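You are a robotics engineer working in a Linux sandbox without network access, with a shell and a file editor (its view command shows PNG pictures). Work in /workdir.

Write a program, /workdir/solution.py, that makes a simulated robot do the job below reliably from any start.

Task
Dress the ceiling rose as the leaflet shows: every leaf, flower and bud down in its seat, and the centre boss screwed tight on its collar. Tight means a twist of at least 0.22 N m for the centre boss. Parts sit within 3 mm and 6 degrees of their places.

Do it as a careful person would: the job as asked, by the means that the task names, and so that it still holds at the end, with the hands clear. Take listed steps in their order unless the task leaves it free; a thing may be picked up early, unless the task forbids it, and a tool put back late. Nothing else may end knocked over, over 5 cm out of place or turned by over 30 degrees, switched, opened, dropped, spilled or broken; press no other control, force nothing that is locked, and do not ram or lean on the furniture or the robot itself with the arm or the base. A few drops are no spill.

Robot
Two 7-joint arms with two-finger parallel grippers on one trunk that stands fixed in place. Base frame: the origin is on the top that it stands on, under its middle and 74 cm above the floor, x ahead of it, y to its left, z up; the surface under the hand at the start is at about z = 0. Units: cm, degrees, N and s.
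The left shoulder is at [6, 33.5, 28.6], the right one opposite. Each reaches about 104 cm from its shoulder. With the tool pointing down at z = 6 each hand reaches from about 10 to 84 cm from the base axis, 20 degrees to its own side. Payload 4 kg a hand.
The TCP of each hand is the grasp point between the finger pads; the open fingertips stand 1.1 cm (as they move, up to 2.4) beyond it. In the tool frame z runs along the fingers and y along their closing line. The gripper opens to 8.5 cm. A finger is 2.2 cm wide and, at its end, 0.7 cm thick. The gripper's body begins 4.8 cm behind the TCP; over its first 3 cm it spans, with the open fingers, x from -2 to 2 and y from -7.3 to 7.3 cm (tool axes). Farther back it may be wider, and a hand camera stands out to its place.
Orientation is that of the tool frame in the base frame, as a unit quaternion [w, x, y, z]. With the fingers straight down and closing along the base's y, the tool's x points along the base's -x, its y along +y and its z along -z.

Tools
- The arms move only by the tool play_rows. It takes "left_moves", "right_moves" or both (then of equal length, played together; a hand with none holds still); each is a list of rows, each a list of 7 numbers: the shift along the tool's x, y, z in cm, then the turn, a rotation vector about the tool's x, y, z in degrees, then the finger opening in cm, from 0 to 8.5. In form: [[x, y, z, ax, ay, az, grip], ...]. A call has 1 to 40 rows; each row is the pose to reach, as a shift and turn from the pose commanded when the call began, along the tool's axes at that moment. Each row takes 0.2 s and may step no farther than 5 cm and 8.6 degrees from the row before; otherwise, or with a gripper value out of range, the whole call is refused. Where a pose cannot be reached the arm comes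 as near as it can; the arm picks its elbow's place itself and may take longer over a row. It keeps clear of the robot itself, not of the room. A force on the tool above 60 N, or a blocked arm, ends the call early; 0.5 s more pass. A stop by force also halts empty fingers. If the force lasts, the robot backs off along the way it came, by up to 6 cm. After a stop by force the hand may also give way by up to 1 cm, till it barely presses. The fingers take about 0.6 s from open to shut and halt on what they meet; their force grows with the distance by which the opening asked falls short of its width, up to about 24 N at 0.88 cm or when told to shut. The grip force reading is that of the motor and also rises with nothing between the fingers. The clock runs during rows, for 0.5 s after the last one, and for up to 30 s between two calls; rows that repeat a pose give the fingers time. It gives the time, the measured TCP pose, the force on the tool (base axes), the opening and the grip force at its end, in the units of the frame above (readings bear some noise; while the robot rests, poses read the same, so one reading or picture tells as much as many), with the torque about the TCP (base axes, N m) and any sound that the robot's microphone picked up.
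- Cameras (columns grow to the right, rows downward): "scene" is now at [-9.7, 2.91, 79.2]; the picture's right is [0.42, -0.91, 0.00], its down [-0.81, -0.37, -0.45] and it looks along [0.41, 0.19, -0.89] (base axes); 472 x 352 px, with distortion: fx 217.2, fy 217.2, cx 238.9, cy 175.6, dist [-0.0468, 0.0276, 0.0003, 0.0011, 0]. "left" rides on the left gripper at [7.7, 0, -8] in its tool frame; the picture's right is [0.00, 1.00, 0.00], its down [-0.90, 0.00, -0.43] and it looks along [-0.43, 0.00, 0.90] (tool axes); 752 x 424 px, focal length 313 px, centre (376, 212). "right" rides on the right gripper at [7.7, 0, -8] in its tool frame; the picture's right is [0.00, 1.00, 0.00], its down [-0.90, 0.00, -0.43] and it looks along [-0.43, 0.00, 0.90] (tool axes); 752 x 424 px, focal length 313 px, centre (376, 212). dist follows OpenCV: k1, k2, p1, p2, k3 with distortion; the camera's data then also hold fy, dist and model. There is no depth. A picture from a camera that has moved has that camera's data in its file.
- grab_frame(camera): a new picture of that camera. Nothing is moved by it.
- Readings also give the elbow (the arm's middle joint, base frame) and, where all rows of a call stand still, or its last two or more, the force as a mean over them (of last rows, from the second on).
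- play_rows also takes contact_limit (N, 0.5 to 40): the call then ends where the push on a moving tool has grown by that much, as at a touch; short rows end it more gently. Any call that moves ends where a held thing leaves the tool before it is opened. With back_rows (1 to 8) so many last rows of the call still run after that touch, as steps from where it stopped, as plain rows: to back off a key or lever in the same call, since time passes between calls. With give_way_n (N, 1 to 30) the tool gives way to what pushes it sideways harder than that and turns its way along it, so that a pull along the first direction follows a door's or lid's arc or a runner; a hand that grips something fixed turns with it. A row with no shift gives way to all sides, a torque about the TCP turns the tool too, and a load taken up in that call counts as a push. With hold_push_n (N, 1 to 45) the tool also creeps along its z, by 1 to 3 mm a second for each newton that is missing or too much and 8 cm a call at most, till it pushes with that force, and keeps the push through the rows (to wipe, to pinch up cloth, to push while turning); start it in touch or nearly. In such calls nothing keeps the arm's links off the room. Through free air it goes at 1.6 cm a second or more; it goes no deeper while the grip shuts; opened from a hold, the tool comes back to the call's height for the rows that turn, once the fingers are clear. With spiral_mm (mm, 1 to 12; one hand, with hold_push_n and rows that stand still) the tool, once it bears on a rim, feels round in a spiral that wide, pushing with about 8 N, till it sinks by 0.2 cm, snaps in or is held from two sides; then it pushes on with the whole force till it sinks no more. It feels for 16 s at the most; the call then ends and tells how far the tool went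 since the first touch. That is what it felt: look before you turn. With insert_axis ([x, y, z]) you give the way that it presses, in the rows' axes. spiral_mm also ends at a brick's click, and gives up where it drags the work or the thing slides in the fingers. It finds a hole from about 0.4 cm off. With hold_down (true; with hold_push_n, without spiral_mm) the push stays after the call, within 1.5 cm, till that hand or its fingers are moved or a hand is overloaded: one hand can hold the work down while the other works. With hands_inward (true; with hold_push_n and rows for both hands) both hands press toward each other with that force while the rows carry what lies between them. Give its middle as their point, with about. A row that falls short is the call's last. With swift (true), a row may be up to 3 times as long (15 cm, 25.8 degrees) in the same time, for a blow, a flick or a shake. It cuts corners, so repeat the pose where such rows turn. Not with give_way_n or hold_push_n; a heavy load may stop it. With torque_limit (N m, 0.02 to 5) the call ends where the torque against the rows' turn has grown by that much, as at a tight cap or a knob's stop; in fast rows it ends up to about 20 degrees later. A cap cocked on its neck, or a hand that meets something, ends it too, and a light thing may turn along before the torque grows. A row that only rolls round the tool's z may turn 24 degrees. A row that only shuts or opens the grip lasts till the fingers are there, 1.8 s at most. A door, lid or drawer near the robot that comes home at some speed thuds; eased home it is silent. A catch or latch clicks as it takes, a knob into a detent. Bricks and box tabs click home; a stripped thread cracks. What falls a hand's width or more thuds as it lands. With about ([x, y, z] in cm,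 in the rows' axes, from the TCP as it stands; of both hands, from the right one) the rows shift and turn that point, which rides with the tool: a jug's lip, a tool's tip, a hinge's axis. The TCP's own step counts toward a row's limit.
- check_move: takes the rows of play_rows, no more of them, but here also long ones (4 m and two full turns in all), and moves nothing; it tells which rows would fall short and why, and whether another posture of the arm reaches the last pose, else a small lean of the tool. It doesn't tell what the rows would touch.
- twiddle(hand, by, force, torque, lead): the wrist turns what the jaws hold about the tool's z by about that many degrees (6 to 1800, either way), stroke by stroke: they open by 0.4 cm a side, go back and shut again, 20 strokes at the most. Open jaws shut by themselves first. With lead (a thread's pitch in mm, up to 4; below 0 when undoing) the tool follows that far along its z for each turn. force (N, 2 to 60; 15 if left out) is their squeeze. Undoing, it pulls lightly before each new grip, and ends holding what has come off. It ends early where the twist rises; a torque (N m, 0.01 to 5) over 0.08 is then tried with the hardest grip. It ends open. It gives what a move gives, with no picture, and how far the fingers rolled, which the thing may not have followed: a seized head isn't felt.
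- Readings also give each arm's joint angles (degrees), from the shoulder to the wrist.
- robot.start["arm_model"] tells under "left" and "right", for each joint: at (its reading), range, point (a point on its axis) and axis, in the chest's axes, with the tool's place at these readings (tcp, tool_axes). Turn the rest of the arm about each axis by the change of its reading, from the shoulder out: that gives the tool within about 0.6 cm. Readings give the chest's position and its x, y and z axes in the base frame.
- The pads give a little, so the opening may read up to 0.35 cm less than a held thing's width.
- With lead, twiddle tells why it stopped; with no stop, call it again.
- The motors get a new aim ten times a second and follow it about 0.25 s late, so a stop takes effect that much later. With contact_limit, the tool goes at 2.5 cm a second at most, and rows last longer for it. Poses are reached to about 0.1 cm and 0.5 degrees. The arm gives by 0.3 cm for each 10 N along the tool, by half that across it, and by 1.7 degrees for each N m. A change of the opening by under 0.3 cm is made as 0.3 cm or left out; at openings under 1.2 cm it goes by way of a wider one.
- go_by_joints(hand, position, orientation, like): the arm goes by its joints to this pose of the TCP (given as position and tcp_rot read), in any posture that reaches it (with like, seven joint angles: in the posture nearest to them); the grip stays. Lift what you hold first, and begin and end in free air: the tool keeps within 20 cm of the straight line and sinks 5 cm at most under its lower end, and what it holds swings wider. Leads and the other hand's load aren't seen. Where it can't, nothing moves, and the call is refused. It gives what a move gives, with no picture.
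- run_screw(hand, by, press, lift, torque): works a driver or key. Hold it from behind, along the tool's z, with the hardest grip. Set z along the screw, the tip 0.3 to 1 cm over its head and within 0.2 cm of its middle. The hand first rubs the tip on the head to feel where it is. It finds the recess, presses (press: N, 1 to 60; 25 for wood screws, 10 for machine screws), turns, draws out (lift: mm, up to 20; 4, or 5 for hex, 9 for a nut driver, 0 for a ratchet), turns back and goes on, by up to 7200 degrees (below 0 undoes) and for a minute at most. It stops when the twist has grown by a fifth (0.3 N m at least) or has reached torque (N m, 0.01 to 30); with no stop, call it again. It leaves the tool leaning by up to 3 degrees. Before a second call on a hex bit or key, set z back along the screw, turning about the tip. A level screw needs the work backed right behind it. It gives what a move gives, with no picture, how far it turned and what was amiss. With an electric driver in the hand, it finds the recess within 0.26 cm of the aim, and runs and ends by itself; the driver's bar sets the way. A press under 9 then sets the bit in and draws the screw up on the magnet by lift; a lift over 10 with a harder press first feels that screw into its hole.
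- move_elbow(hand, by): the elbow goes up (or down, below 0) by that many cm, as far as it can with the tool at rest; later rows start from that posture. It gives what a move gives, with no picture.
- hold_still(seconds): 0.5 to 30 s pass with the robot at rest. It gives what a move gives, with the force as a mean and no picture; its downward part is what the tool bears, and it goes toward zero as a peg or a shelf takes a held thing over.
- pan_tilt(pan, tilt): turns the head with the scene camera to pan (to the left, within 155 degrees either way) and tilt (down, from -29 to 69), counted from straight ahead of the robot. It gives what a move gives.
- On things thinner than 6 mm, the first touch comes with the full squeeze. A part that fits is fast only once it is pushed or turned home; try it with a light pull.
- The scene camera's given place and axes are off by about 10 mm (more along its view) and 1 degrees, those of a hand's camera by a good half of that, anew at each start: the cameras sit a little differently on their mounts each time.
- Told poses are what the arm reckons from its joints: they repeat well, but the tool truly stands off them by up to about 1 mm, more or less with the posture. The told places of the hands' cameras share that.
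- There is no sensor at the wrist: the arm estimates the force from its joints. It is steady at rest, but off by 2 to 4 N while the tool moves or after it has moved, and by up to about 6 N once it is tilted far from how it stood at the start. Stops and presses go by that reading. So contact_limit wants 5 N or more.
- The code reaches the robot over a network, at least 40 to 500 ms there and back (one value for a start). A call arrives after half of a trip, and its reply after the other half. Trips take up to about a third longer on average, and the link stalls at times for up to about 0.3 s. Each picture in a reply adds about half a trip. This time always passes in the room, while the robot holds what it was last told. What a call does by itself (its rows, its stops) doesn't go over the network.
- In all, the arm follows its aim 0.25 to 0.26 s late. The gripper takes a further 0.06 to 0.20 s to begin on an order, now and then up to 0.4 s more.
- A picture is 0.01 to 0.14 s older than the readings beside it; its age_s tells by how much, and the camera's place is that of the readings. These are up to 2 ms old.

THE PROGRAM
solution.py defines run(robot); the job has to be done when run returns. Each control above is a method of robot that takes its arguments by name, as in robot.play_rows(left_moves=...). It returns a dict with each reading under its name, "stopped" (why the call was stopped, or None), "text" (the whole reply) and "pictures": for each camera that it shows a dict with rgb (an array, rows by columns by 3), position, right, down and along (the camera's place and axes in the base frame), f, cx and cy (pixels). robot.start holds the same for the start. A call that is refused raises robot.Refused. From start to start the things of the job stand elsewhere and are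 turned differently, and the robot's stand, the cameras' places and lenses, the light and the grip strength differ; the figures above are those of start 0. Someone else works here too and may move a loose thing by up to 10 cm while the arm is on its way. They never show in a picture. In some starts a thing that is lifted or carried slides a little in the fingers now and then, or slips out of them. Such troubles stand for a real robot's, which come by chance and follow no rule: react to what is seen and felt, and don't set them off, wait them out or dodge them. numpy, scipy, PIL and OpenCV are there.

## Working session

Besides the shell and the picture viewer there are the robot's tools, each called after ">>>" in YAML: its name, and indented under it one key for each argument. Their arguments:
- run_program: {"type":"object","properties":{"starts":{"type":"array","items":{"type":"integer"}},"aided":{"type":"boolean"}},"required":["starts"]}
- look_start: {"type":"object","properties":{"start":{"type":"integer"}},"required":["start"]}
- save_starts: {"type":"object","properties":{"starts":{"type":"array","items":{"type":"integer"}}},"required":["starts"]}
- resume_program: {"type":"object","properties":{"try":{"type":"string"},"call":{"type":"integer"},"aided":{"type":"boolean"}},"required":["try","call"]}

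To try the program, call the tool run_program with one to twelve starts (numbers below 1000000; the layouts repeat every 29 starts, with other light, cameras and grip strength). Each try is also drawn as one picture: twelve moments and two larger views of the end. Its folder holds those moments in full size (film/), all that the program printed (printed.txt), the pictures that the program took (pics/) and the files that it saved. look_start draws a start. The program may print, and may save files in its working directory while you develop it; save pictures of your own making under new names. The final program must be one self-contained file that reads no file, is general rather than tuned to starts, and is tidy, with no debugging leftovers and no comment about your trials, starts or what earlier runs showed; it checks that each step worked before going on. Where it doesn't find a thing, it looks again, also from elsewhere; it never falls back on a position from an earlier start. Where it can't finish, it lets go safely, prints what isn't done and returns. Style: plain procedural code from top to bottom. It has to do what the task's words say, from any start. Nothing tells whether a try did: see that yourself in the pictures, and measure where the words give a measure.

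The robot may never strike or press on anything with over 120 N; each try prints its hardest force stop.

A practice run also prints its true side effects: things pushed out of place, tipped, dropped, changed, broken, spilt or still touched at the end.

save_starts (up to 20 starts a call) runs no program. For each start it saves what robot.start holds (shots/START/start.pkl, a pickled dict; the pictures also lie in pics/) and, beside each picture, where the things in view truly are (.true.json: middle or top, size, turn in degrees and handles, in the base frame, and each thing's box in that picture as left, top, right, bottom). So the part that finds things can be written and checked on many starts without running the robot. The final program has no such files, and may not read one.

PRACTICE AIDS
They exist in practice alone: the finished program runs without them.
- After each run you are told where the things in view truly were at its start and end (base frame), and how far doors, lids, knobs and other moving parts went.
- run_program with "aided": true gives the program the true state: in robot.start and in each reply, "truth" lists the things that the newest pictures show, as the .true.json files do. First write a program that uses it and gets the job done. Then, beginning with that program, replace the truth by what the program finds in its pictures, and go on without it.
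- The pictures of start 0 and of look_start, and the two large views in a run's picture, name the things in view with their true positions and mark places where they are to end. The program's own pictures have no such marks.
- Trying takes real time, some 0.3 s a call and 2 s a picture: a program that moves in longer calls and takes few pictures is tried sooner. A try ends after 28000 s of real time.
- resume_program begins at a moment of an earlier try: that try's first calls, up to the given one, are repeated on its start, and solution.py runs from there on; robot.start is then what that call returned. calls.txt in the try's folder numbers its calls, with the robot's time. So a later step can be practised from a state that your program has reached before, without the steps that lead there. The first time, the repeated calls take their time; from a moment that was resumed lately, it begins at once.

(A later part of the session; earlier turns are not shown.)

```bash
cd /workdir; ls; wc -l src/*.py; cat build.sh; cat src/a_head.py src/b_arm.py
```

```text
ba.py
build.sh
c11.npy
c11i.npy
c11r.npy
collect.py
dev.py
ex1.py
ex2.py
ex3.py
ex4.py
fitm.py
geo.py
hooks.py
lg.py
lib0.py
lib1.py
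lib2.py
lib3.py
mont.py
pics
ribs.py
runs
sh.py
sheet.py
sheet2.py
shots
solution.py
src
start0
t.py
t1.py
t2.py
t3.py
t4.py
tk.py
tr.py
v
  126 src/a_head.py
   96 src/b_arm.py
  194 src/c_pic.py
  216 src/c_qparts.py
  160 src/d_move.py
  139 src/e_world.py
  162 src/f_plan.py
  199 src/g_work.py
   40 src/h_run.py
 1332 total
cd /workdir; cat src/[a-z]_*.py > solution.py; [ "$1" = final ] || cat hooks.py >> solution.py; python3 -c "import ast;ast.parse(open('solution.py').read())"; python3 -m pyflakes solution.py 2>/dev/null | head
"""Dress the ceiling rose in the leaflet's order: collar, boss, buds, leaves, flowers.

Lengths are in cm and angles in degrees. A pose is a 4 x 4 matrix in the base frame.
"""
from types import SimpleNamespace

import cv2
import numpy as np
from scipy.ndimage import gaussian_filter1d, map_coordinates
from scipy.optimize import least_squares
from scipy.spatial.transform import Rotation

HANDS = ("left", "right")
SHOULDER = {"left": np.array([6, 33, 28.57]), "right": np.array([6, -33, 28.57])}
JOINT_SIGN = {"left": np.array([-1, 1, 1, 1, 1, 1, 1]), "right": np.array([1, 1, -1, 1, -1, 1, -1])}
JOINT_LIMIT = np.array([170, 120, 170, 145, 168, 113, 166])
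UPPER_ARM, FOREARM, WRIST_TO_TCP = 42.08, 31.44, 30.95
OPEN = 8.5
HIGH = 34.0  # a TCP height that clears everything on the table

ROSE_RADIUS, PLATE_HALF, PLATE_TOP, FLOOR, RIM_TOP, STUD_TOP = 14.0, 15.0, 0.6, 2.6, 3.0, 4.8
SEAT_RING = {"bud": (6.4, 0), "leaf": (9.0, 30), "flower": (11.0, 0)}  # radius, first angle
HEIGHT = {"collar": 1.4, "boss": 5.0, "bud": 2.6, "leaf": 2.0, "flower": 2.0}
RIM_HALF_WIDTH = 0.1
LEAFLET_HALF_WIDTH, LEAFLET_DEPTH, LEAFLET_HEIGHT = 21.1, 14.0, 26.3  # a tent: half its width, foot to ridge, ridge

ORDER = ("collar", "boss", "bud", "leaf", "flower")
WIDTH = {"collar": 5.6, "boss": 3.55, "bud": 1.8, "leaf": 4.0, "flower": 3.4}
# Where the pads meet a standing part (x, z), and how high the fingertips stay over its foot.
PINCH = {"collar": (0, 0.7, 0.3), "boss": (0, 2.0, 1.1), "bud": (0, 0.85, 0.55), "leaf": (0.62, 0.85, 0.55),
         "flower": (0, 0.85, 0.55)}


class Unfinished(Exception):
    """The job cannot be carried on."""


class Dropped(Exception):
    """The part has left the fingers."""


# ---------------------------------------------------------------- geometry

def shift(x=0.0, y=0.0, z=0.0):
    pose = np.eye(4)
    pose[:3, 3] = x, y, z
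    return pose


def turn(x=0.0, y=0.0, z=0.0):
    pose = np.eye(4)
    pose[:3, :3] = cv2.Rodrigues(np.radians([x, y, z]))[0]
    return pose


def offset(six):
    return shift(*six[:3]) @ turn(*six[3:6])


def six_of(pose):
    return np.r_[pose[:3, 3], Rotation.from_matrix(pose[:3, :3]).as_rotvec(degrees=True)]


def between(a, b):
    """Pose b as seen from pose a."""
    return np.linalg.solve(a, b)


def apply(pose, points):
    return np.asarray(points) @ pose[:3, :3].T + pose[:3, 3]


def wrap(angle):
    return (angle + 180) % 360 - 180


def bearing(vector):
    return np.degrees(np.arctan2(vector[1], vector[0]))


def ring(radius, count):
    angles = np.arange(count) * 2 * np.pi / count
    return radius * np.c_[np.cos(angles), np.sin(angles)]


def mirrored(half):
    return np.r_[half, np.array(half)[::-1] * [1, -1]]


def level(points, z):
    return np.c_[points, np.broadcast_to(z, len(points))]


def apart(a, b):
    """Distance of two poses along the table."""
    return np.hypot(*(a[:2, 3] - b[:2, 3]))


def lean(pose):
    """Angle between a pose's z axis and straight up."""
    return np.degrees(np.arccos(np.clip(pose[2, 2], -1, 1)))


def flat(pose, z):
    """The pose set level at height z."""
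    return shift(*pose[:2, 3], z) @ turn(z=bearing(pose[:, 0]))


def tool_down(yaw, pitch=0.0):
    """Fingers down and the camera looking toward yaw; a positive pitch swings the fingers that way."""
    return turn(z=yaw) @ turn(y=180 - pitch)


def lathe(*profile):
    return np.concatenate([level(ring(radius, 24), z) for radius, z in profile])


# Each part stands on z = 0 of its own frame; a leaf's tip points along x. The boss's brass foot is left out.
LEAF = mirrored([(-3.8, 0.49), (-1.63, 1.5), (0.62, 2.0), (2.21, 1.61), (3.8, 0.27)])
SHAPE = {"collar": lathe((2.81, 0), (2.81, 0.95), (2.69, 1.21), (1.5, 1.4)),
         "boss": lathe((1.3, 0.75), (1.54, 0.96), (1.81, 1.6), (1.81, 2.35), (1.73, 3.1), (1.36, 3.74), (0.3, 4.7)),
         "bud": lathe((0.9, 0), (0.92, 1.11), (0.74, 1.77), (0.6, 2.09), (0.21, 2.47)),
         "leaf": np.r_[level(LEAF, 0), level(LEAF, 1.05), [(-1.6, 0, 1.8), (0.6, 0, 2), (2.2, 0, 1.8)]],
         "flower": lathe((1.7, 0), (1.71, 1.07), (1.56, 1.44), (0.3, 2))}
RIM = {"bud": ring(1.235, 10), "flower": ring(2.02, 12),
       "leaf": mirrored([(-4.06, 0.69), (-1.69, 1.77), (0.53, 2.28), (2.3, 1.84), (4.04, 0.39)])}


# ---------------------------------------------------------------- the arms' shape and reach

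def forward(hand, joints):
    """The tool's pose and the elbow's place at these joint angles."""
    q = joints
    upper = shift(*SHOULDER[hand]) @ turn(z=q[0]) @ turn(y=q[1]) @ turn(z=q[2]) @ shift(z=UPPER_ARM)
    wrist = upper @ turn(y=q[3]) @ shift(z=FOREARM) @ turn(z=q[4]) @ turn(y=q[5]) @ turn(z=q[6] + 180)
    return wrist @ shift(z=WRIST_TO_TCP), upper[:3, 3]


def wrist_from_shoulder(hand, pose):
    return pose[:3, 3] - WRIST_TO_TCP * pose[:3, 2] - SHOULDER[hand]


def in_reach(hand, pose):
    wrist = wrist_from_shoulder(hand, pose)
    return 25.3 < np.linalg.norm(wrist) < 72.6 and np.hypot(*wrist[:2]) > 12


def posture(hand, pose, like=np.zeros(7)):
    """Joint angles that reach the pose with the elbow straight up, or None."""
    if not in_reach(hand, pose):
        return None
    wrist = wrist_from_shoulder(hand, pose)
    span = np.linalg.norm(wrist)
    bend = np.degrees(np.arccos((span**2 - UPPER_ARM**2 - FOREARM**2) / (2 * UPPER_ARM * FOREARM)))
    rise = np.degrees(np.arccos((span**2 + UPPER_ARM**2 - FOREARM**2) / (2 * UPPER_ARM * span)))
    arm = [bearing(wrist), np.degrees(np.arccos(wrist[2] / span)) - rise, 0, bend]
    rest = between(turn(z=arm[0]) @ turn(y=arm[1] + bend), pose)
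    roll, fold, spin = bearing(rest[:, 2]), lean(rest), bearing([rest[2, 0], -rest[2, 1]])
    options = [np.r_[arm, roll, fold, spin], np.r_[arm, wrap(roll + 180), -fold, wrap(spin + 180)]]
    options = [q for q in options if (np.abs(q) < JOINT_LIMIT).all()]
    return min(options, key=lambda q: abs(q[4] - like[4]), default=None)


def fingertip(width):
    """How far the fingertips stand beyond the TCP at this opening."""
    return 5.7 * np.sqrt(1 - (width / 11.4 - 0.091) ** 2) - 3.23


def finger_balls(width):
    """Balls (x, y, z, radius) in the tool's frame that fill the two fingers."""
    tip, inner = fingertip(width), width / 2
    one = [(x, inner + 0.35, tip - 0.35, 0.35) for x in (-0.75, 0, 0.75)]
    one += [(x, inner + 0.65, tip - back, 0.65) for x in (-0.45, 0.45) for back in (1.35, 2.2, 3.1)]
    one += [(0, inner + 1.2, tip - 4.2, 1.3), (0, inner + 1.9, tip - 5.6, 1.8), (0, 5.2, -6.3, 2.1)]
    return np.r_[one, np.array(one) * [1, -1, 1, 1]]


def hand_balls(width):
    """The same for fingers, palm, cameras and wrist."""
    body = [(0, 2, -6.9, 2.1), (0, -2, -6.9, 2.1), (0, 0, -12, 3.9), (-3.9, 0, -10, 2), (4.6, 0, -10.5, 2),
            (8.2, 0, -9.8, 2.3), (5.9, 2.7, -15.5, 2.5), (5.9, -2.7, -15.5, 2.5)]
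    return np.r_[finger_balls(width), body, [(0, 0, -back, 4.8) for back in (17, 22, 27, 32)]]


def balls_at(pose, balls):
    return np.c_[apply(pose, balls[:, :3]), balls[:, 3]]


def arm_balls(hand, pose, joints, balls):
    """The hand's balls at this pose together with those of the arm."""
    wrist, elbow = apply(pose, [0, 0, -WRIST_TO_TCP]), forward(hand, joints)[1]
    links = np.r_[np.linspace(wrist, elbow, 6)[1:], np.linspace(elbow, SHOULDER[hand], 7)[1:4]]
    return np.r_[balls_at(pose, balls), level(links, 4.8)]


def spacing(balls, posts):
    """How far each ball is beside and above each post (x, y, radius, top)."""
    beside = np.hypot(balls[:, None, 0] - posts[:, 0], balls[:, None, 1] - posts[:, 1])
    return beside - balls[:, 3:] - posts[:, 2], balls[:, 2:3] - balls[:, 3:] - posts[:, 3]


def clearance(balls, posts):
    return np.maximum(*spacing(balls, posts)).min(initial=np.inf)


def lift_needed(balls, posts, aside, over):
    """How far the balls must rise to be so far over each post that they are not so far aside of."""
    beside, above = spacing(balls, posts)
    return max(0.0, over - np.where(beside < aside, above, np.inf).min())


def park_pose(hand):
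    side = np.sign(SHOULDER[hand][1])
    return shift(*SHOULDER[hand][:2], HIGH + 3) @ turn(z=75 * side) @ shift(32) @ tool_down(180)


def robot_posts(hand):
    """The mast, this arm's own base and the other arm where it is parked."""
    other = HANDS[hand == "left"]
    mast = [(0, 0, 5.2, 5), (5, 0, 3.2, 11), (0, 0, 3.5, 85), (-5, 0, 3.5, 85), (-10, 0, 4, 85)]
    parked = np.linspace(SHOULDER[other][:2], park_pose(other)[:2, 3], 5)
    return np.r_[mast, [(*SHOULDER[hand][:2], 5.5, 36)], [(x, y, 6.5, 75) for x, y in parked]]
```

```bash
cd /workdir; cat src/d_move.py src/e_world.py
```

```text
# ---------------------------------------------------------------- moving

def call(job, control, **arguments):
    """Run one of the robot's controls. True if it ran to its end."""
    job.reading = getattr(job.robot, control)(**arguments)
    if job.held is not None and opening(job, job.held.hand) < job.held.width - 0.9:
        raise Dropped
    return not job.reading["stopped"] and not any("out of reach" in key for key in job.reading)


def tool_pose(job, hand):
    w, x, y, z = job.reading[hand + "_tcp_rot"]
    pose = shift(*job.reading[hand + "_position"])
    pose[:3, :3] = Rotation.from_quat([x, y, z, w]).as_matrix()
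    return pose


def joint_angles(job, hand):
    return np.array(job.reading[hand + "_joint angles"]) * JOINT_SIGN[hand]


def opening(job, hand):
    return job.reading[hand + "_width"]


def play(job, hand, steps, **options):
    rows = [[*map(float, step), float(job.grip[hand])] for step in steps]
    return call(job, "play_rows", **{hand + "_moves": rows}, **options)


def set_grip(job, hand, width):
    job.grip[hand] = min(width, OPEN)
    play(job, hand, np.zeros((3, 6)))


def slide(job, hand, goal, pace=3.0, **options):
    """Move the tool straight to the goal, pace cm a row. True if it got there unhindered."""
    step = six_of(between(tool_pose(job, hand), goal))
    count = int(min(38, 1 + max(np.linalg.norm(step[:3]) / pace, np.linalg.norm(step[3:]) / 8)))
    return play(job, hand, [step * min(1, row / count) for row in range(1, count + 3)], **options)


def home_in(job, hand, goal):
    """Slide to the goal and take out what the arm falls short by."""
    for _ in range(4):
        if not slide(job, hand, goal, pace=2.0):
            return False
        if apart(tool_pose(job, hand), goal) < 0.035:
            break
    return True


def route(hand, start, first, goal, balls, posts, aside):
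    """Stops (pose, joints) from the start to the goal, each only as high as the things on the way ask for; or None."""
    last = posture(hand, goal, first)
    if last is None:
        return None
    legs = int(1 + (np.abs(last - first) / [14, 12, 20, 16, 25, 25, 50]).max())
    misses = [end[:3, 3] - forward(hand, q)[0][:3, 3] for end, q in ((start, first), (goal, last))]
    samples, lifts = [], []
    for t in np.linspace(0, 1, 6 * legs + 1):
        joints = first + (last - first) * t
        pose = shift(*(misses[0] * (1 - t) + misses[1] * t)) @ forward(hand, joints)[0]
        pose[2, 3] = start[2, 3] * (1 - t) + goal[2, 3] * t
        samples.append((pose, joints))
        lifts.append(lift_needed(arm_balls(hand, pose, joints, balls), posts, aside, 1.2))
        if lifts[-1] > 22 or pose[2, 3] + lifts[-1] > HIGH + 12:
            return None
    stops = []
    for index in range(0, len(samples), 6):
        pose, joints = samples[index]
        lift = max(lifts[max(0, index - 6):index + 7])
        raised = [shift(z=lift + more) @ pose for more in (0, 1.5, 3, 6)]
        raised = [up for up in raised if index == 0 or in_reach(hand, up)]
        if not raised:
            return None
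        exact = posture(hand, raised[0], joints)
        stops.append((raised[0], exact if exact is not None and np.abs(exact - joints)[[2, 4, 6]].max() < 15 else joints))
    return stops + [(goal, last)]


def stopovers(job, hand, start, goal):
    """Lists of poses to go by, the simplest first: none, one out in the open, or one off each end."""
    def off(pose):
        return shift(*job.random.uniform((-12, -12, 2), (16, 12, 18))) @ pose @ shift(z=-job.random.uniform(0, 10))

    def in_the_open():
        swing, reach, z = job.random.uniform((-40, 32, 10), (60, 50, HIGH))
        return shift(*SHOULDER[hand][:2], z) @ turn(z=swing * np.sign(SHOULDER[hand][1])) @ shift(reach) @ tool_down(180)
    yield []
    for _ in range(25):
        yield from ([off(goal)], [off(start)], [in_the_open()])
    for _ in range(60):
        yield from ([off(start), off(goal)], [off(start), in_the_open(), off(goal)])


def go_by_joints(job, hand, pose, joints):
    x, y, z, w = Rotation.from_matrix(pose[:3, :3]).as_quat().tolist()
    try:
        return call(job, "go_by_joints", hand=hand, position=pose[:3, 3].tolist(), orientation=[w, x, y, z],
                    like=(joints * JOINT_SIGN[hand]).tolist())
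    except job.robot.Refused:
        return False


def follow(job, hand, stops):
    """Straight up to the first stop, by the joints to the last but one, straight down to the last."""
    if stops[0][0][2, 3] > tool_pose(job, hand)[2, 3] + 0.2 and not slide(job, hand, stops[0][0]):
        return False
    if not all(go_by_joints(job, hand, pose, joints) for pose, joints in stops[1:-1]):
        return False
    return stops[-2][0][2, 3] < stops[-1][0][2, 3] + 0.1 or slide(job, hand, stops[-1][0])


def find_way(job, hand, goal, detour):
    """Routes that lead the tool and what it holds to the goal one after the other, or None."""
    start, first, last = tool_pose(job, hand), joint_angles(job, hand), posture(hand, goal)
    if last is None:
        return None
    balls = np.r_[hand_balls(opening(job, hand)), job.held.balls if job.held else np.zeros((0, 4))]
    posts = np.r_[obstacles(job, hand), [(0, 0, 300, HEIGHT["bud"])]]
    ends = np.r_[arm_balls(hand, start, first, balls), arm_balls(hand, goal, last, balls)]
    aside = min(1.5, clearance(ends, posts[posts[:, 3] > 30]) - 0.3)
    for poses in stopovers(job, hand, start, goal):
        if (detour and not poses) or any(posture(hand, pose) is None for pose in poses):
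            continue
        routes, here = [], (start, first)
        for pose in poses + [goal]:
            routes.append(route(hand, *here, pose, balls, posts, np.where(posts[:, 3] > 30, aside, 1.5)))
            if routes[-1] is None:
                break
            here = routes[-1][-1]
        else:
            return routes
    return None


def travel(job, hand, goal):
    """Take the tool over everything to the goal. True if it got there."""
    job.parked.discard(hand)
    for attempt in range(3):
        routes = find_way(job, hand, goal, detour=attempt > 0)
        if routes is None:
            return False
        if all(follow(job, hand, stops) for stops in routes):
            return True
    return False


def park(job, hand):
    if hand not in job.parked:
        if not travel(job, hand, park_pose(hand)):
            raise Unfinished(f"the {hand} arm could not get out of the way")
        job.parked.add(hand)


def use(job, hand):
    park(job, HANDS[hand == "left"])


# ---------------------------------------------------------------- looking round

def obstacles(job, hand, without=None):
    """Posts (x, y, radius, top) on everything that this arm has to keep clear of."""
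    parts = [part for part in job.loose + list(job.seated.values()) if part is not without]
    rose = [rose_posts(job.rose[hand])] if hand in job.rose else []
    return np.concatenate([robot_posts(hand), job.fixtures, *rose, *map(part_posts, parts)])


def grab(job, hand):
    picture = job.robot.grab_frame(camera=hand)["pictures"][hand]
    return make_shot(picture, job.mount[hand], balls_at(tool_pose(job, hand), finger_balls(opening(job, hand))))


def locate_rose(job):
    """The rose's middle, roughly, from the head's camera."""
    for pan, tilt in ((0, 62), (35, 60), (-35, 60), (0, 45), (70, 55), (-70, 55)):
        call(job, "pan_tilt", pan=pan, tilt=tilt)
        shot = make_shot(job.robot.grab_frame(camera="scene")["pictures"]["scene"], np.eye(4), [])
        middle = find_disc(shot, (35, 0), 55)
        if middle is not None:
            call(job, "pan_tilt", pan=0, tilt=62)
            return middle
    raise Unfinished("the rose was not found")


def calibrate(job, hand, middle):
    """Find the rose exactly and learn how this hand's camera sits, by circling over the rose."""
    use(job, hand)
    outward = bearing(middle - SHOULDER[hand][:2])
    shots, marks = [], []
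    for spin, side, z in ((0, 0, HIGH), (0, 0, 18), (70, 0, 14), (150, 0, 14), (75, 4, 10), (0, 0, 14),
                          (-70, 0, 14), (-150, 0, 14), (-75, 4, 10)):
        goal = shift(*middle, z) @ tool_down(outward + 180 + spin) @ shift(-side)
        if not travel(job, hand, goal):
            continue
        shot = grab(job, hand)
        disc = find_disc(shot, middle, 8)
        if disc is None:
            continue
        if not shots:
            middle = disc
        rose, seen = fit_rose(shot, find_rims(shot, disc), (1, 1, 1.5, 2, 2, 3), (1.0, 0.5, 0.25, 0.1, 0.1))
        shots.append(shot)
        marks.append(seen)
    job.mount[hand], job.rose[hand], miss = fit_mount(shots, marks, shift(*rose[:2, 3]) @ turn(z=bearing(rose[:, 0])))
    print(hand, six_of(job.mount[hand]), six_of(job.rose[hand]), miss, [len(m[0]) for m in marks])


def survey(job, hand, targets):
    """Pictures from high up until each target on the table has been seen twice, as far as it can be."""
    use(job, hand)
    set_grip(job, hand, OPEN)
    posts, middle = obstacles(job, hand), job.rose[hand][:2, 3]
    tall = posts[posts[:, 3] > 8]
    views = []
    for x, y, yaw in job.random.uniform((-30, -48, -180), (12, 48, 180), (400, 3)):
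        pose = shift(middle[0] + x, middle[1] + y, HIGH) @ tool_down(yaw, -8)
        joints = posture(hand, pose)
        if joints is not None and clearance(arm_balls(hand, pose, joints, hand_balls(OPEN)), posts) > 4:
            views.append((pose, joints, sees(job, pose, targets, tall)))
    wanted, shots = np.full(len(targets), 1.0), []
    while views:
        now = joint_angles(job, hand)
        gains = [wanted[seen].sum() * (1 - np.abs(joints - now).max() / 600) for _, joints, seen in views]
        if max(gains) < max(7, 0.01 * len(targets)):
            break
        pose, _, seen = views.pop(int(np.argmax(gains)))
        if travel(job, hand, pose):
            shots.append(grab(job, hand))
            wanted[seen] = np.where(wanted[seen] == 1, 0.25, 0)
    return shots


def sees(job, tool, targets, tall):
    """Which targets the camera shows well, beyond the fingers and the tall things, from this pose of the tool."""
    camera = tool @ job.camera
    local, sight = apply(np.linalg.inv(camera), targets), camera[:3, 3] - targets
    seen = (np.abs(local[:, 0]) < 1.05 * local[:, 2]) & (np.abs(local[:, 1] + 0.22 * local[:, 2]) < 0.36 * local[:, 2])
    seen &= np.hypot(sight[:, 0], sight[:, 1]) < 0.9 * sight[:, 2]
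    for share in (0.1, 0.25, 0.4, 0.55, 0.7):
        seen[seen] = np.maximum(*spacing(level(targets + share * sight, 1)[seen], tall)).min(1, initial=1) > 0
    return seen


def table_targets(job, hand):
    """Spots on this hand's side of the table where parts may lie."""
    spots = floor_grid((0, 0), 57, 3, 0).reshape(-1, 3)
    spots = spots[(spots[:, 0] > -36) & (spots[:, 0] < 31)] + job.rose[hand][:3, 3]
    return spots[spots[:, 1] * np.sign(SHOULDER[hand][1]) > -6]


def shows(job, shot, place):
    """Whether the picture shows this place on the open table, with room round it and nothing tall in the way."""
    x, y, _ = between(job.rose["left"], place)[:3, 3]
    if not (-41 < x < 36 and abs(y) < 62) or max(abs(x), abs(y)) < PLATE_HALF:
        return False
    spot = place[:3, 3] + [0, 0, 1]
    sight = spot + np.outer(np.linspace(0, 0.7, 20), shot.pose[:3, 3] - spot)
    standing = np.r_[job.fixtures, robot_posts("left")[:6], robot_posts("right")[5:6]]
    return (apart(shot.pose, place) < 1.3 * shot.pose[2, 3] and clearance(level(sight, 0), standing) > 0
            and in_view(shot, project(shot, spot + level(ring(0.8, 6), 0))).all())


def update_parts(job, shots, fitted=None):
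    """Bring the list of loose parts in line with these pictures, but for one that has just been fitted."""
    known = []
    for part in job.loose:
        views = [shot for shot in shots if part is not fitted and shows(job, shot, part.place)
                 and contrast(shot, part.place, part.points)[1] > 0.9]
        if views:
            fit_part(views, part, (0.7, 0.4, 0.2))
        if not views or part.score > 0.6:
            known.append(part)
    job.loose = find_parts(shots, lambda shot, place: shows(job, shot, place), known)


def look_round(job):
    """Learn where the leaflet, the decor and the loose parts are."""
    shots = [shot for hand in HANDS for shot in survey(job, hand, table_targets(job, hand))]
    grid = floor_grid(job.rose["left"][:2, 3], 64, 0.5, 0)
    white = least_white(shots, grid)
    leaflet = find_leaflet(white, grid)
    if leaflet is None:
        raise Unfinished("the leaflet was not found")
    white[np.abs(grid[..., 0] - job.rose["left"][0, 3]) > 42] = 0
    job.fixtures = np.r_[leaflet_posts(leaflet), decor_posts(white, grid)]
    update_parts(job, shots)


def begin(robot):
    start = robot.start
    job = SimpleNamespace(robot=robot, reading=start, grip=dict.fromkeys(HANDS, OPEN), parked=set(), rose={},
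                          mount=dict.fromkeys(HANDS, np.eye(4)), fixtures=np.zeros((0, 4)), loose=[], seated={},
                          held=None, failed=[], random=np.random.default_rng(0))
    job.camera = between(tool_pose(job, "left"), make_shot(start["pictures"]["left"], np.eye(4), []).told)
    return job
```

```bash
cd /workdir; cat src/f_plan.py src/g_work.py src/h_run.py
```

```text
# ---------------------------------------------------------------- choosing a grasp

def pinch(width, x, z, gap, spin, pitch):
    """A hold: the pads on the spot (x, 0, z) of a part's place, the fingertips' lower corner at the height gap."""
    slope = np.radians(pitch)
    aside = 0.7 * np.clip(pitch / 40, -1, 1) if z < 1.2 else 0
    depth = (z - gap - (1.1 - abs(aside)) * abs(np.sin(slope))) / np.cos(slope)
    tool = shift(x, 0, z) @ tool_down(spin, pitch) @ shift(-aside, 0, depth - fingertip(width))
    return SimpleNamespace(tool=tool, width=width, pitch=pitch)


def seating_holds(kind):
    pitches = (0,) if kind == "boss" else (0, -8, 8, -16, 16)
    return [pinch(WIDTH[kind], *PINCH[kind], spin, pitch) for pitch in pitches for spin in ((0, 180) if kind == "leaf" else (0,))]


def stand_up_holds(part):
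    """Holds on a lying part from the side of its tip, which still clear the table once it has been tipped upright."""
    x = PINCH[part.kind][1] - HEIGHT[part.kind] / 2
    return [pinch(WIDTH[part.kind], x, WIDTH[part.kind] / 2, 0.45, 180, pitch) for pitch in (32, 26, 38)]


def fetching_holds(part):
    """Every hold that will do to move the part to another place on the table."""
    x, z, _ = PINCH[part.kind]
    if lies(part):
        ways = [(WIDTH[part.kind], z - HEIGHT[part.kind] / 2, WIDTH[part.kind] / 2, 0.4, spin) for spin in (0, 180)]
    elif part.kind == "leaf":
        ways = [(4.0, x, z, 0.3, spin) for spin in (0, 180, 14, -14, 166, -166)] + [(7.6, 0, z, 0.3, spin) for spin in (90, -90)]
    else:
        ways = [(WIDTH[part.kind], x, z, z - 0.55, 0)]
    return [pinch(*way, pitch) for pitch in (0, -10, 10, -20, 20, -30, 30, -38, 38, -46, 45, -55) for way in ways]


def spins_of(part):
    """The turns about the vertical that leave the part as it is."""
    return range(0, 360, 15) if is_round(part) else [0]


def ease(job, hand, tool, balls, posts):
    """How well the arm gets to this pose from above: below 0 not at all, at best 3."""
    above = shift(z=4.5) @ tool
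    if not (in_reach(hand, tool) and in_reach(hand, above)):
        return -1
    postures = posture(hand, tool), posture(hand, above)
    if any(joints is None for joints in postures) or np.ptp(postures, axis=0).max() > 45:
        return -1
    if any(who == hand and apart(pose, tool) < 2 and np.linalg.norm(six_of(between(pose, tool))[3:]) < 20 for who, pose in job.failed):
        return -1
    arm = arm_balls(hand, tool, postures[0], balls)
    small, large = arm[arm[:, 3] <= 1], arm[arm[:, 3] > 1]
    near = posts[np.hypot(*(posts[:, :2] - tool[:2, 3]).T) - posts[:, 2] < 12]
    room = min(clearance(small, near[near[:, 3] > (small[:, 2] - small[:, 3]).min() - 0.1]), clearance(large, posts) - 0.4,
               (large[:, 2] - large[:, 3]).min() - 0.4)
    span = np.linalg.norm(wrist_from_shoulder(hand, tool))
    slack = min((JOINT_LIMIT - np.abs(postures)).min() / 10, (72.6 - span) / 5, 1)
    return room - 0.1 if room < 0.1 else min(room, 2) + slack - 0.1


def easiest(job, hand, place, spins, hold, spare, posts):
    """The ease and the best turn of this place, for the hold with the fingers open by so much to spare."""
    balls = np.r_[hand_balls(min(OPEN, hold.width + spare)), finger_balls(hold.width)]
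    best = -1, None
    for turned in (place @ turn(z=spin) for spin in spins):
        score = ease(job, hand, turned @ hold.tool, balls, posts)
        if score > 0:
            score += 0.3 - np.abs(posture(hand, turned @ hold.tool) - joint_angles(job, hand)).max() / 1200
            best = max(best, (score, turned), key=lambda option: option[0])
    return best


def best_pick(job, hand, part, hold, posts):
    score, place = easiest(job, hand, part.place, spins_of(part), hold, 1.3, posts)
    return SimpleNamespace(score=score, hand=hand, part=part, place=place, hold=hold, rest=part.rest, seat=None)


def ways_to_seat(job, kind, numbers):
    """For each hand and hold, the easiest of these seats to put a part in; the best ways first."""
    ways, spins = [], spins_of(new_part(kind, np.eye(4)))
    for hand in HANDS:
        posts = obstacles(job, hand)
        for hold in seating_holds(kind):
            options = [(*easiest(job, hand, job.rose[hand] @ seat_poses(kind)[number], spins, hold, 0.8, posts), number)
                       for number in numbers]
            score, goal, number = max(options, key=lambda option: option[0])
            if score > 0:
                ways.append(SimpleNamespace(score=score, hand=hand, hold=hold, goal=goal, seat=(kind, number)))
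    return sorted(ways, key=lambda way: abs(way.hold.pitch) / 12 - way.score)


def plan_direct(job, parts, ways):
    """The easiest move that takes one of these parts straight to a seat, or None."""
    best = None
    for part in parts:
        posts = {hand: obstacles(job, hand, part) for hand in HANDS}
        for way in [] if lies(part) else ways:
            extra = 0.6 * (way.hand not in job.parked) - abs(way.hold.pitch) / 12
            if best is not None and min(way.score, 1.6) + 0.2 * (way.score + 3.3) + extra < best.score + 0.1:
                continue
            plan = best_pick(job, way.hand, part, way.hold, posts[way.hand])
            if plan.score > 0:
                plan.score = min(way.score, plan.score, 1.6) + 0.2 * (way.score + plan.score) + extra
                plan.goal, plan.seat = way.goal, way.seat
                best = plan if best is None or plan.score > best.score else best
    return best


def free_spots(job, part):
    """Places on the table to set the part down at, the roomiest and nearest first."""
    posts = np.r_[obstacles(job, "left", part), robot_posts("right")[5:6]]
    middle = job.rose["left"][:3, 3]
    spots = floor_grid(middle, 48, 4, 0).reshape(-1, 3)
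    spots = spots[np.abs(spots[:, 0] - middle[0]) < 25]
    room = (spacing(level(spots, 0), posts)[0] - 0.4 * posts[:, 3].clip(0, 15)).min(1)
    distance = np.linalg.norm(spots - part.place[:3, 3], axis=1) + np.linalg.norm(spots - middle, axis=1)
    return [shift(*spots[index]) for index in np.argsort(distance / 25 - np.minimum(room, 6)) if room[index] > 3.3]


def plan_by_table(job, part, holds, rest, good):
    """A move that leaves the part elsewhere on the table, resting as asked, where good(part) holds; or None."""
    posts = {hand: obstacles(job, hand, part) for hand in HANDS}
    picks = [best_pick(job, hand, part, hold, posts[hand]) for hand in HANDS for hold in holds]
    picks = sorted((pick for pick in picks if pick.score > 0), key=lambda pick: abs(pick.hold.pitch) / 30 - pick.score)
    spots, verdicts = free_spots(job, part), {}
    for plan in picks[:3] + picks[3::4][:3]:
        tool = rest @ between(part.rest, plan.hold.tool)
        balls = hand_balls(min(OPEN, plan.hold.width + 1.3))
        for number, spot in enumerate(spots):
            for spin in job.random.permutation(range(0, 360, 30)):
                there = new_part(part.kind, spot @ turn(z=spin), rest)
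                key = number, 0 if is_round(there) else spin
                if verdicts.get(key, True) and ease(job, plan.hand, there.place @ tool, balls, posts[plan.hand]) > 1.2:
                    verdicts[key] = good(there, posts)
                    if verdicts[key]:
                        plan.goal, plan.rest = there.place, rest
                        return plan
    return None


def plan_next(job, kind, numbers):
    """The next move for this kind of part: to a seat if that can be done, else to a better place on the table."""
    parts, ways = [part for part in job.loose if part.kind == kind], ways_to_seat(job, kind, numbers)

    def ready(part, posts):
        return any(best_pick(job, way.hand, part, way.hold, posts[way.hand]).score > 1.2 for way in ways[:4])

    def handy(part, posts):
        holds = stand_up_holds(part)[:1] if lies(part) else seating_holds(kind)[:1]
        return any(best_pick(job, hand, part, hold, posts[hand]).score > 2 for hand in HANDS for hold in holds)
    plan = plan_direct(job, parts, ways)
    if plan is not None and plan.score > 0.6:
        return plan
    for part in parts if ways else []:
        upright = stand_up_holds(part) if lies(part) else fetching_holds(part)
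        by_table = plan_by_table(job, part, upright, np.eye(4), ready)
        if by_table is not None and (plan is None or by_table.score > 1.5):
            return by_table
    for part in parts if ways else []:
        plan = plan or plan_by_table(job, part, fetching_holds(part), part.rest, handy)
    return plan


# ---------------------------------------------------------------- picking up and putting down

def look_from(job, hand, tool):
    """A pose over this one from which the camera looks as nearly straight down on the spot as the room allows."""
    back = 4.5 * max(0, 1 - (180 - lean(tool)) / 30)
    posts, there = obstacles(job, hand), posture(hand, tool, joint_angles(job, hand))
    for pose in (shift(z=3.2) @ tool @ shift(-back, 0, -3.5), shift(z=7) @ tool):
        joints = posture(hand, pose, joint_angles(job, hand))
        if joints is not None and there is not None and np.abs(joints - there).max() < 45:
            if clearance(arm_balls(hand, pose, joints, hand_balls(opening(job, hand))), posts) > 1.5:
                return pose
    return shift(z=4.5) @ tool


def rise(job, hand, by):
    return slide(job, hand, shift(z=by) @ tool_pose(job, hand), pace=1.5)


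def look_about(job, hand, place):
    """Look at the table round this place from higher up, after a part has turned out not to be there."""
    targets = floor_grid(place[:2, 3], 12, 3, 0).reshape(-1, 3)
    update_parts(job, survey(job, hand, targets))


def still_there(shot, part, within):
    """Fit the part anew in this picture. True if it is to be seen within so many cm of where it was."""
    before = part.place
    fit_part([shot], part, (0.7, 0.4, 0.2, 0.15))
    return part.score > 0.5 and apart(before, part.place) < within


def pick_up(job, plan):
    """Look at the part closely, grip it and lift it. True if it is in the fingers."""
    hand, part, hold = plan.hand, plan.part, plan.hold
    use(job, hand)
    set_grip(job, hand, hold.width + 1.3)
    spin = between(part.place, plan.place)
    if not travel(job, hand, look_from(job, hand, plan.place @ hold.tool)):
        job.failed.append((hand, plan.place @ hold.tool))
        return False
    shot = grab(job, hand)
    job.loose = [other for other in job.loose if other is not part]
    if not still_there(shot, part, 1.5):
        look_about(job, hand, plan.place)
        return False
    job.loose.append(part)
    update_parts(job, [shot], part)
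    place = part.place @ spin
    tool = place @ hold.tool
    if easiest(job, hand, place, [0], hold, 1.3, obstacles(job, hand, part))[0] < 0:
        return False
    if not home_in(job, hand, shift(z=4) @ tool):
        job.failed.append((hand, tool))
        return False
    job.loose = [other for other in job.loose if other is not part]
    if not still_there(grab(job, hand), new_part(part.kind, place, part.rest), 0.4):
        look_about(job, hand, place)
        return False
    arrived = slide(job, hand, tool, pace=0.6, contact_limit=9)
    if arrived:
        tool_now = tool_pose(job, hand)
        set_grip(job, hand, 0)
    if not arrived or abs(opening(job, hand) - hold.width) > 0.5:
        job.failed += [] if arrived else [(hand, tool)]
        set_grip(job, hand, hold.width + 1.3)
        rise(job, hand, 5)
        look_about(job, hand, place)
        return False
    seat = between(tool_now, place)
    seat[1, 3] = np.linalg.inv(hold.tool)[1, 3]
    balls = balls_at(seat @ part.rest @ np.linalg.inv(plan.rest), part_balls(new_part(part.kind, place, plan.rest)))
    job.held = SimpleNamespace(hand=hand, kind=part.kind, width=hold.width, pose=seat @ part.rest, balls=balls)
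    rise(job, hand, 4.2)
    return True


def let_go(job, spare):
    hand, width = job.held.hand, opening(job, job.held.hand)
    job.held = None
    set_grip(job, hand, width + spare)
    rise(job, hand, 4.5)


def lower(job, tool, beyond):
    """Lower the held part till it touches, to so far under this pose at most. Gives how high over the pose it stays."""
    hand = job.held.hand
    slide(job, hand, shift(z=-beyond) @ tool, pace=0.1, contact_limit=5)
    return tool_pose(job, hand)[2, 3] - tool[2, 3]


def put_on_table(job, plan):
    """Set the held part down at the plan's place. True if it stands there."""
    tool = plan.goal @ plan.rest @ np.linalg.inv(job.held.pose)
    if not (travel(job, plan.hand, shift(z=4.2) @ tool) and slide(job, plan.hand, shift(z=1.2) @ tool, contact_limit=9)):
        job.failed.append((plan.hand, tool))
        return False
    if lower(job, tool, 0.4) > 0.9:
        job.failed.append((plan.hand, tool))
        return False
    let_go(job, 1.3)
    job.loose.append(new_part(plan.part.kind, plan.goal, plan.rest))
    return True


def rose_in(job, hand, shot):
    """The rose as this picture shows it, which takes out the arm's own small errors at this posture."""
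    rose, marks = fit_rose(shot, job.rose[hand], (0.3, 0.3, 0.3, 0.5, 0.5, 0.5), (0.5, 0.25, 0.1, 0.1))
    return rose if len(marks[0]) > 25 else job.rose[hand]


def feel_into_seat(job, tool, touch, clear):
    """Lower the held part round this pose till it goes down to within touch of it; it is raised by clear in between."""
    hand = job.held.hand
    aim = flat(tool, 0)[:3, :3]
    nudges = [(0, 0)] + [ring(0.17, 8)[k] for k in (0, 4, 2, 6, 1, 5, 3, 7)] + [ring(0.36, 12)[k] for k in (0, 6, 1, 7, 11, 5, 3, 9)]
    for nudge in nudges:
        target = shift(*(aim @ (*nudge, 0))) @ tool
        if nudge is not nudges[0]:
            slide(job, hand, shift(z=tool[2, 3] + clear - tool_pose(job, hand)[2, 3]) @ tool_pose(job, hand))
        if not home_in(job, hand, shift(z=clear) @ target):
            return False
        if lower(job, target, 0.4) < touch:
            return True
    return False


def screw_tight(job, hand):
    """Turn the boss down till the twist rises, and try that twist once more. True if it held both times."""
    job.held = None
    stops = 0
    for _ in range(8):
        call(job, "twiddle", hand=hand, by=200 if stops else 1500, force=15, torque=0.32, lead=0.5 if stops else 1.4)
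        stops = stops + 1 if "torque" in (job.reading["stopped"] or "") else 0
        if stops == 2:
            break
    set_grip(job, hand, WIDTH["boss"] + 1.6)
    rise(job, hand, 5)
    return stops == 2


def sits(job, hand, shot, seat):
    """Whether the picture shows the right part level in this seat."""
    place = rose_in(job, hand, shot) @ seat_poses(seat[0])[seat[1]]
    part = new_part(seat[0], place)
    fit_part([by_colour(shot)], part, (0.5, 0.25, 0.15))
    return part.score > 0.5 and apart(part.place, place) < 0.25


def put_in_seat(job, plan):
    """Put the held part in its seat, let go of it and look at it. False if it is still held."""
    hand, (kind, number) = plan.hand, plan.seat
    touch, clear = {"collar": (0.3, 2.6), "boss": (0.7, 1.2)}.get(kind, (0.27, 0.85))
    from_part = np.linalg.inv(job.held.pose)
    tool = plan.goal @ from_part
    if not (travel(job, hand, shift(z=clear + 0.5) @ tool) and home_in(job, hand, shift(z=clear + 0.5) @ tool)):
        job.failed.append((hand, tool))
        return False
    shot = grab(job, hand)
    goal = flat(rose_in(job, hand, shot) @ between(job.rose[hand], plan.goal), plan.goal[2, 3])
    if not feel_into_seat(job, goal @ from_part, touch, clear):
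        return False
    if kind == "boss":
        job.tight = screw_tight(job, hand)
    else:
        let_go(job, 0.8)
    job.seated[plan.seat] = new_part(kind, plan.goal)
    travel(job, hand, look_from(job, hand, tool))
    sits(job, hand, grab(job, hand), plan.seat)
    return True


def put_back(job, kind):
    """Set the held part down on any free spot of the table."""
    hand, held = job.held.hand, job.held
    rise(job, hand, 2)
    pose = tool_pose(job, hand) @ held.pose
    rest = np.eye(4) if lean(pose) < 45 else lying(kind)
    part = new_part(kind, flat(pose @ np.linalg.inv(rest), 0), rest)
    posts, balls = obstacles(job, hand), hand_balls(min(OPEN, held.width + 1.3))
    for spot in free_spots(job, part):
        for spin in (0, 40, -40, 90, -90, 180):
            goal = spot @ turn(z=bearing(part.place[:, 0]) + spin)
            if ease(job, hand, goal @ rest @ np.linalg.inv(held.pose), balls, posts) > 1:
                if put_on_table(job, SimpleNamespace(hand=hand, part=part, goal=goal, rest=rest)):
                    return
    raise Unfinished(f"no place was found to set a {kind} down")


def make_move(job, plan):
    try:
        if pick_up(job, plan) and not (put_in_seat if plan.seat else put_on_table)(job, plan):
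            put_back(job, plan.part.kind)
    except Dropped:
        job.held = None
        place = tool_pose(job, plan.hand)
        rise(job, plan.hand, 3)
        look_about(job, plan.hand, place)


# ---------------------------------------------------------------- the job

def dress(job, kind):
    """Fill every seat of this kind."""
    searches = 0
    for _ in range(12 + 5 * len(seat_poses(kind))):
        numbers = [number for number in range(len(seat_poses(kind))) if (kind, number) not in job.seated]
        if not numbers:
            return
        plan = plan_next(job, kind, numbers)
        if plan is not None:
            make_move(job, plan)
        elif searches < 2:
            searches += 1
            job.failed = []
            look_round(job)
        else:
            break
    raise Unfinished(f"a {kind} could not be brought to its seat")


def run(robot):
    job = begin(robot)
    try:
        for hand in HANDS:
            rise(job, hand, HIGH + 3 - tool_pose(job, hand)[2, 3])
        for hand in HANDS:
            park(job, hand)
        middle = locate_rose(job)
        for hand in HANDS:
            calibrate(job, hand, middle)
        look_round(job)
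        for kind in ORDER:
            dress(job, kind)
        for hand in HANDS:
            park(job, hand)
    except Unfinished as reason:
        print("Not finished:", reason)
```

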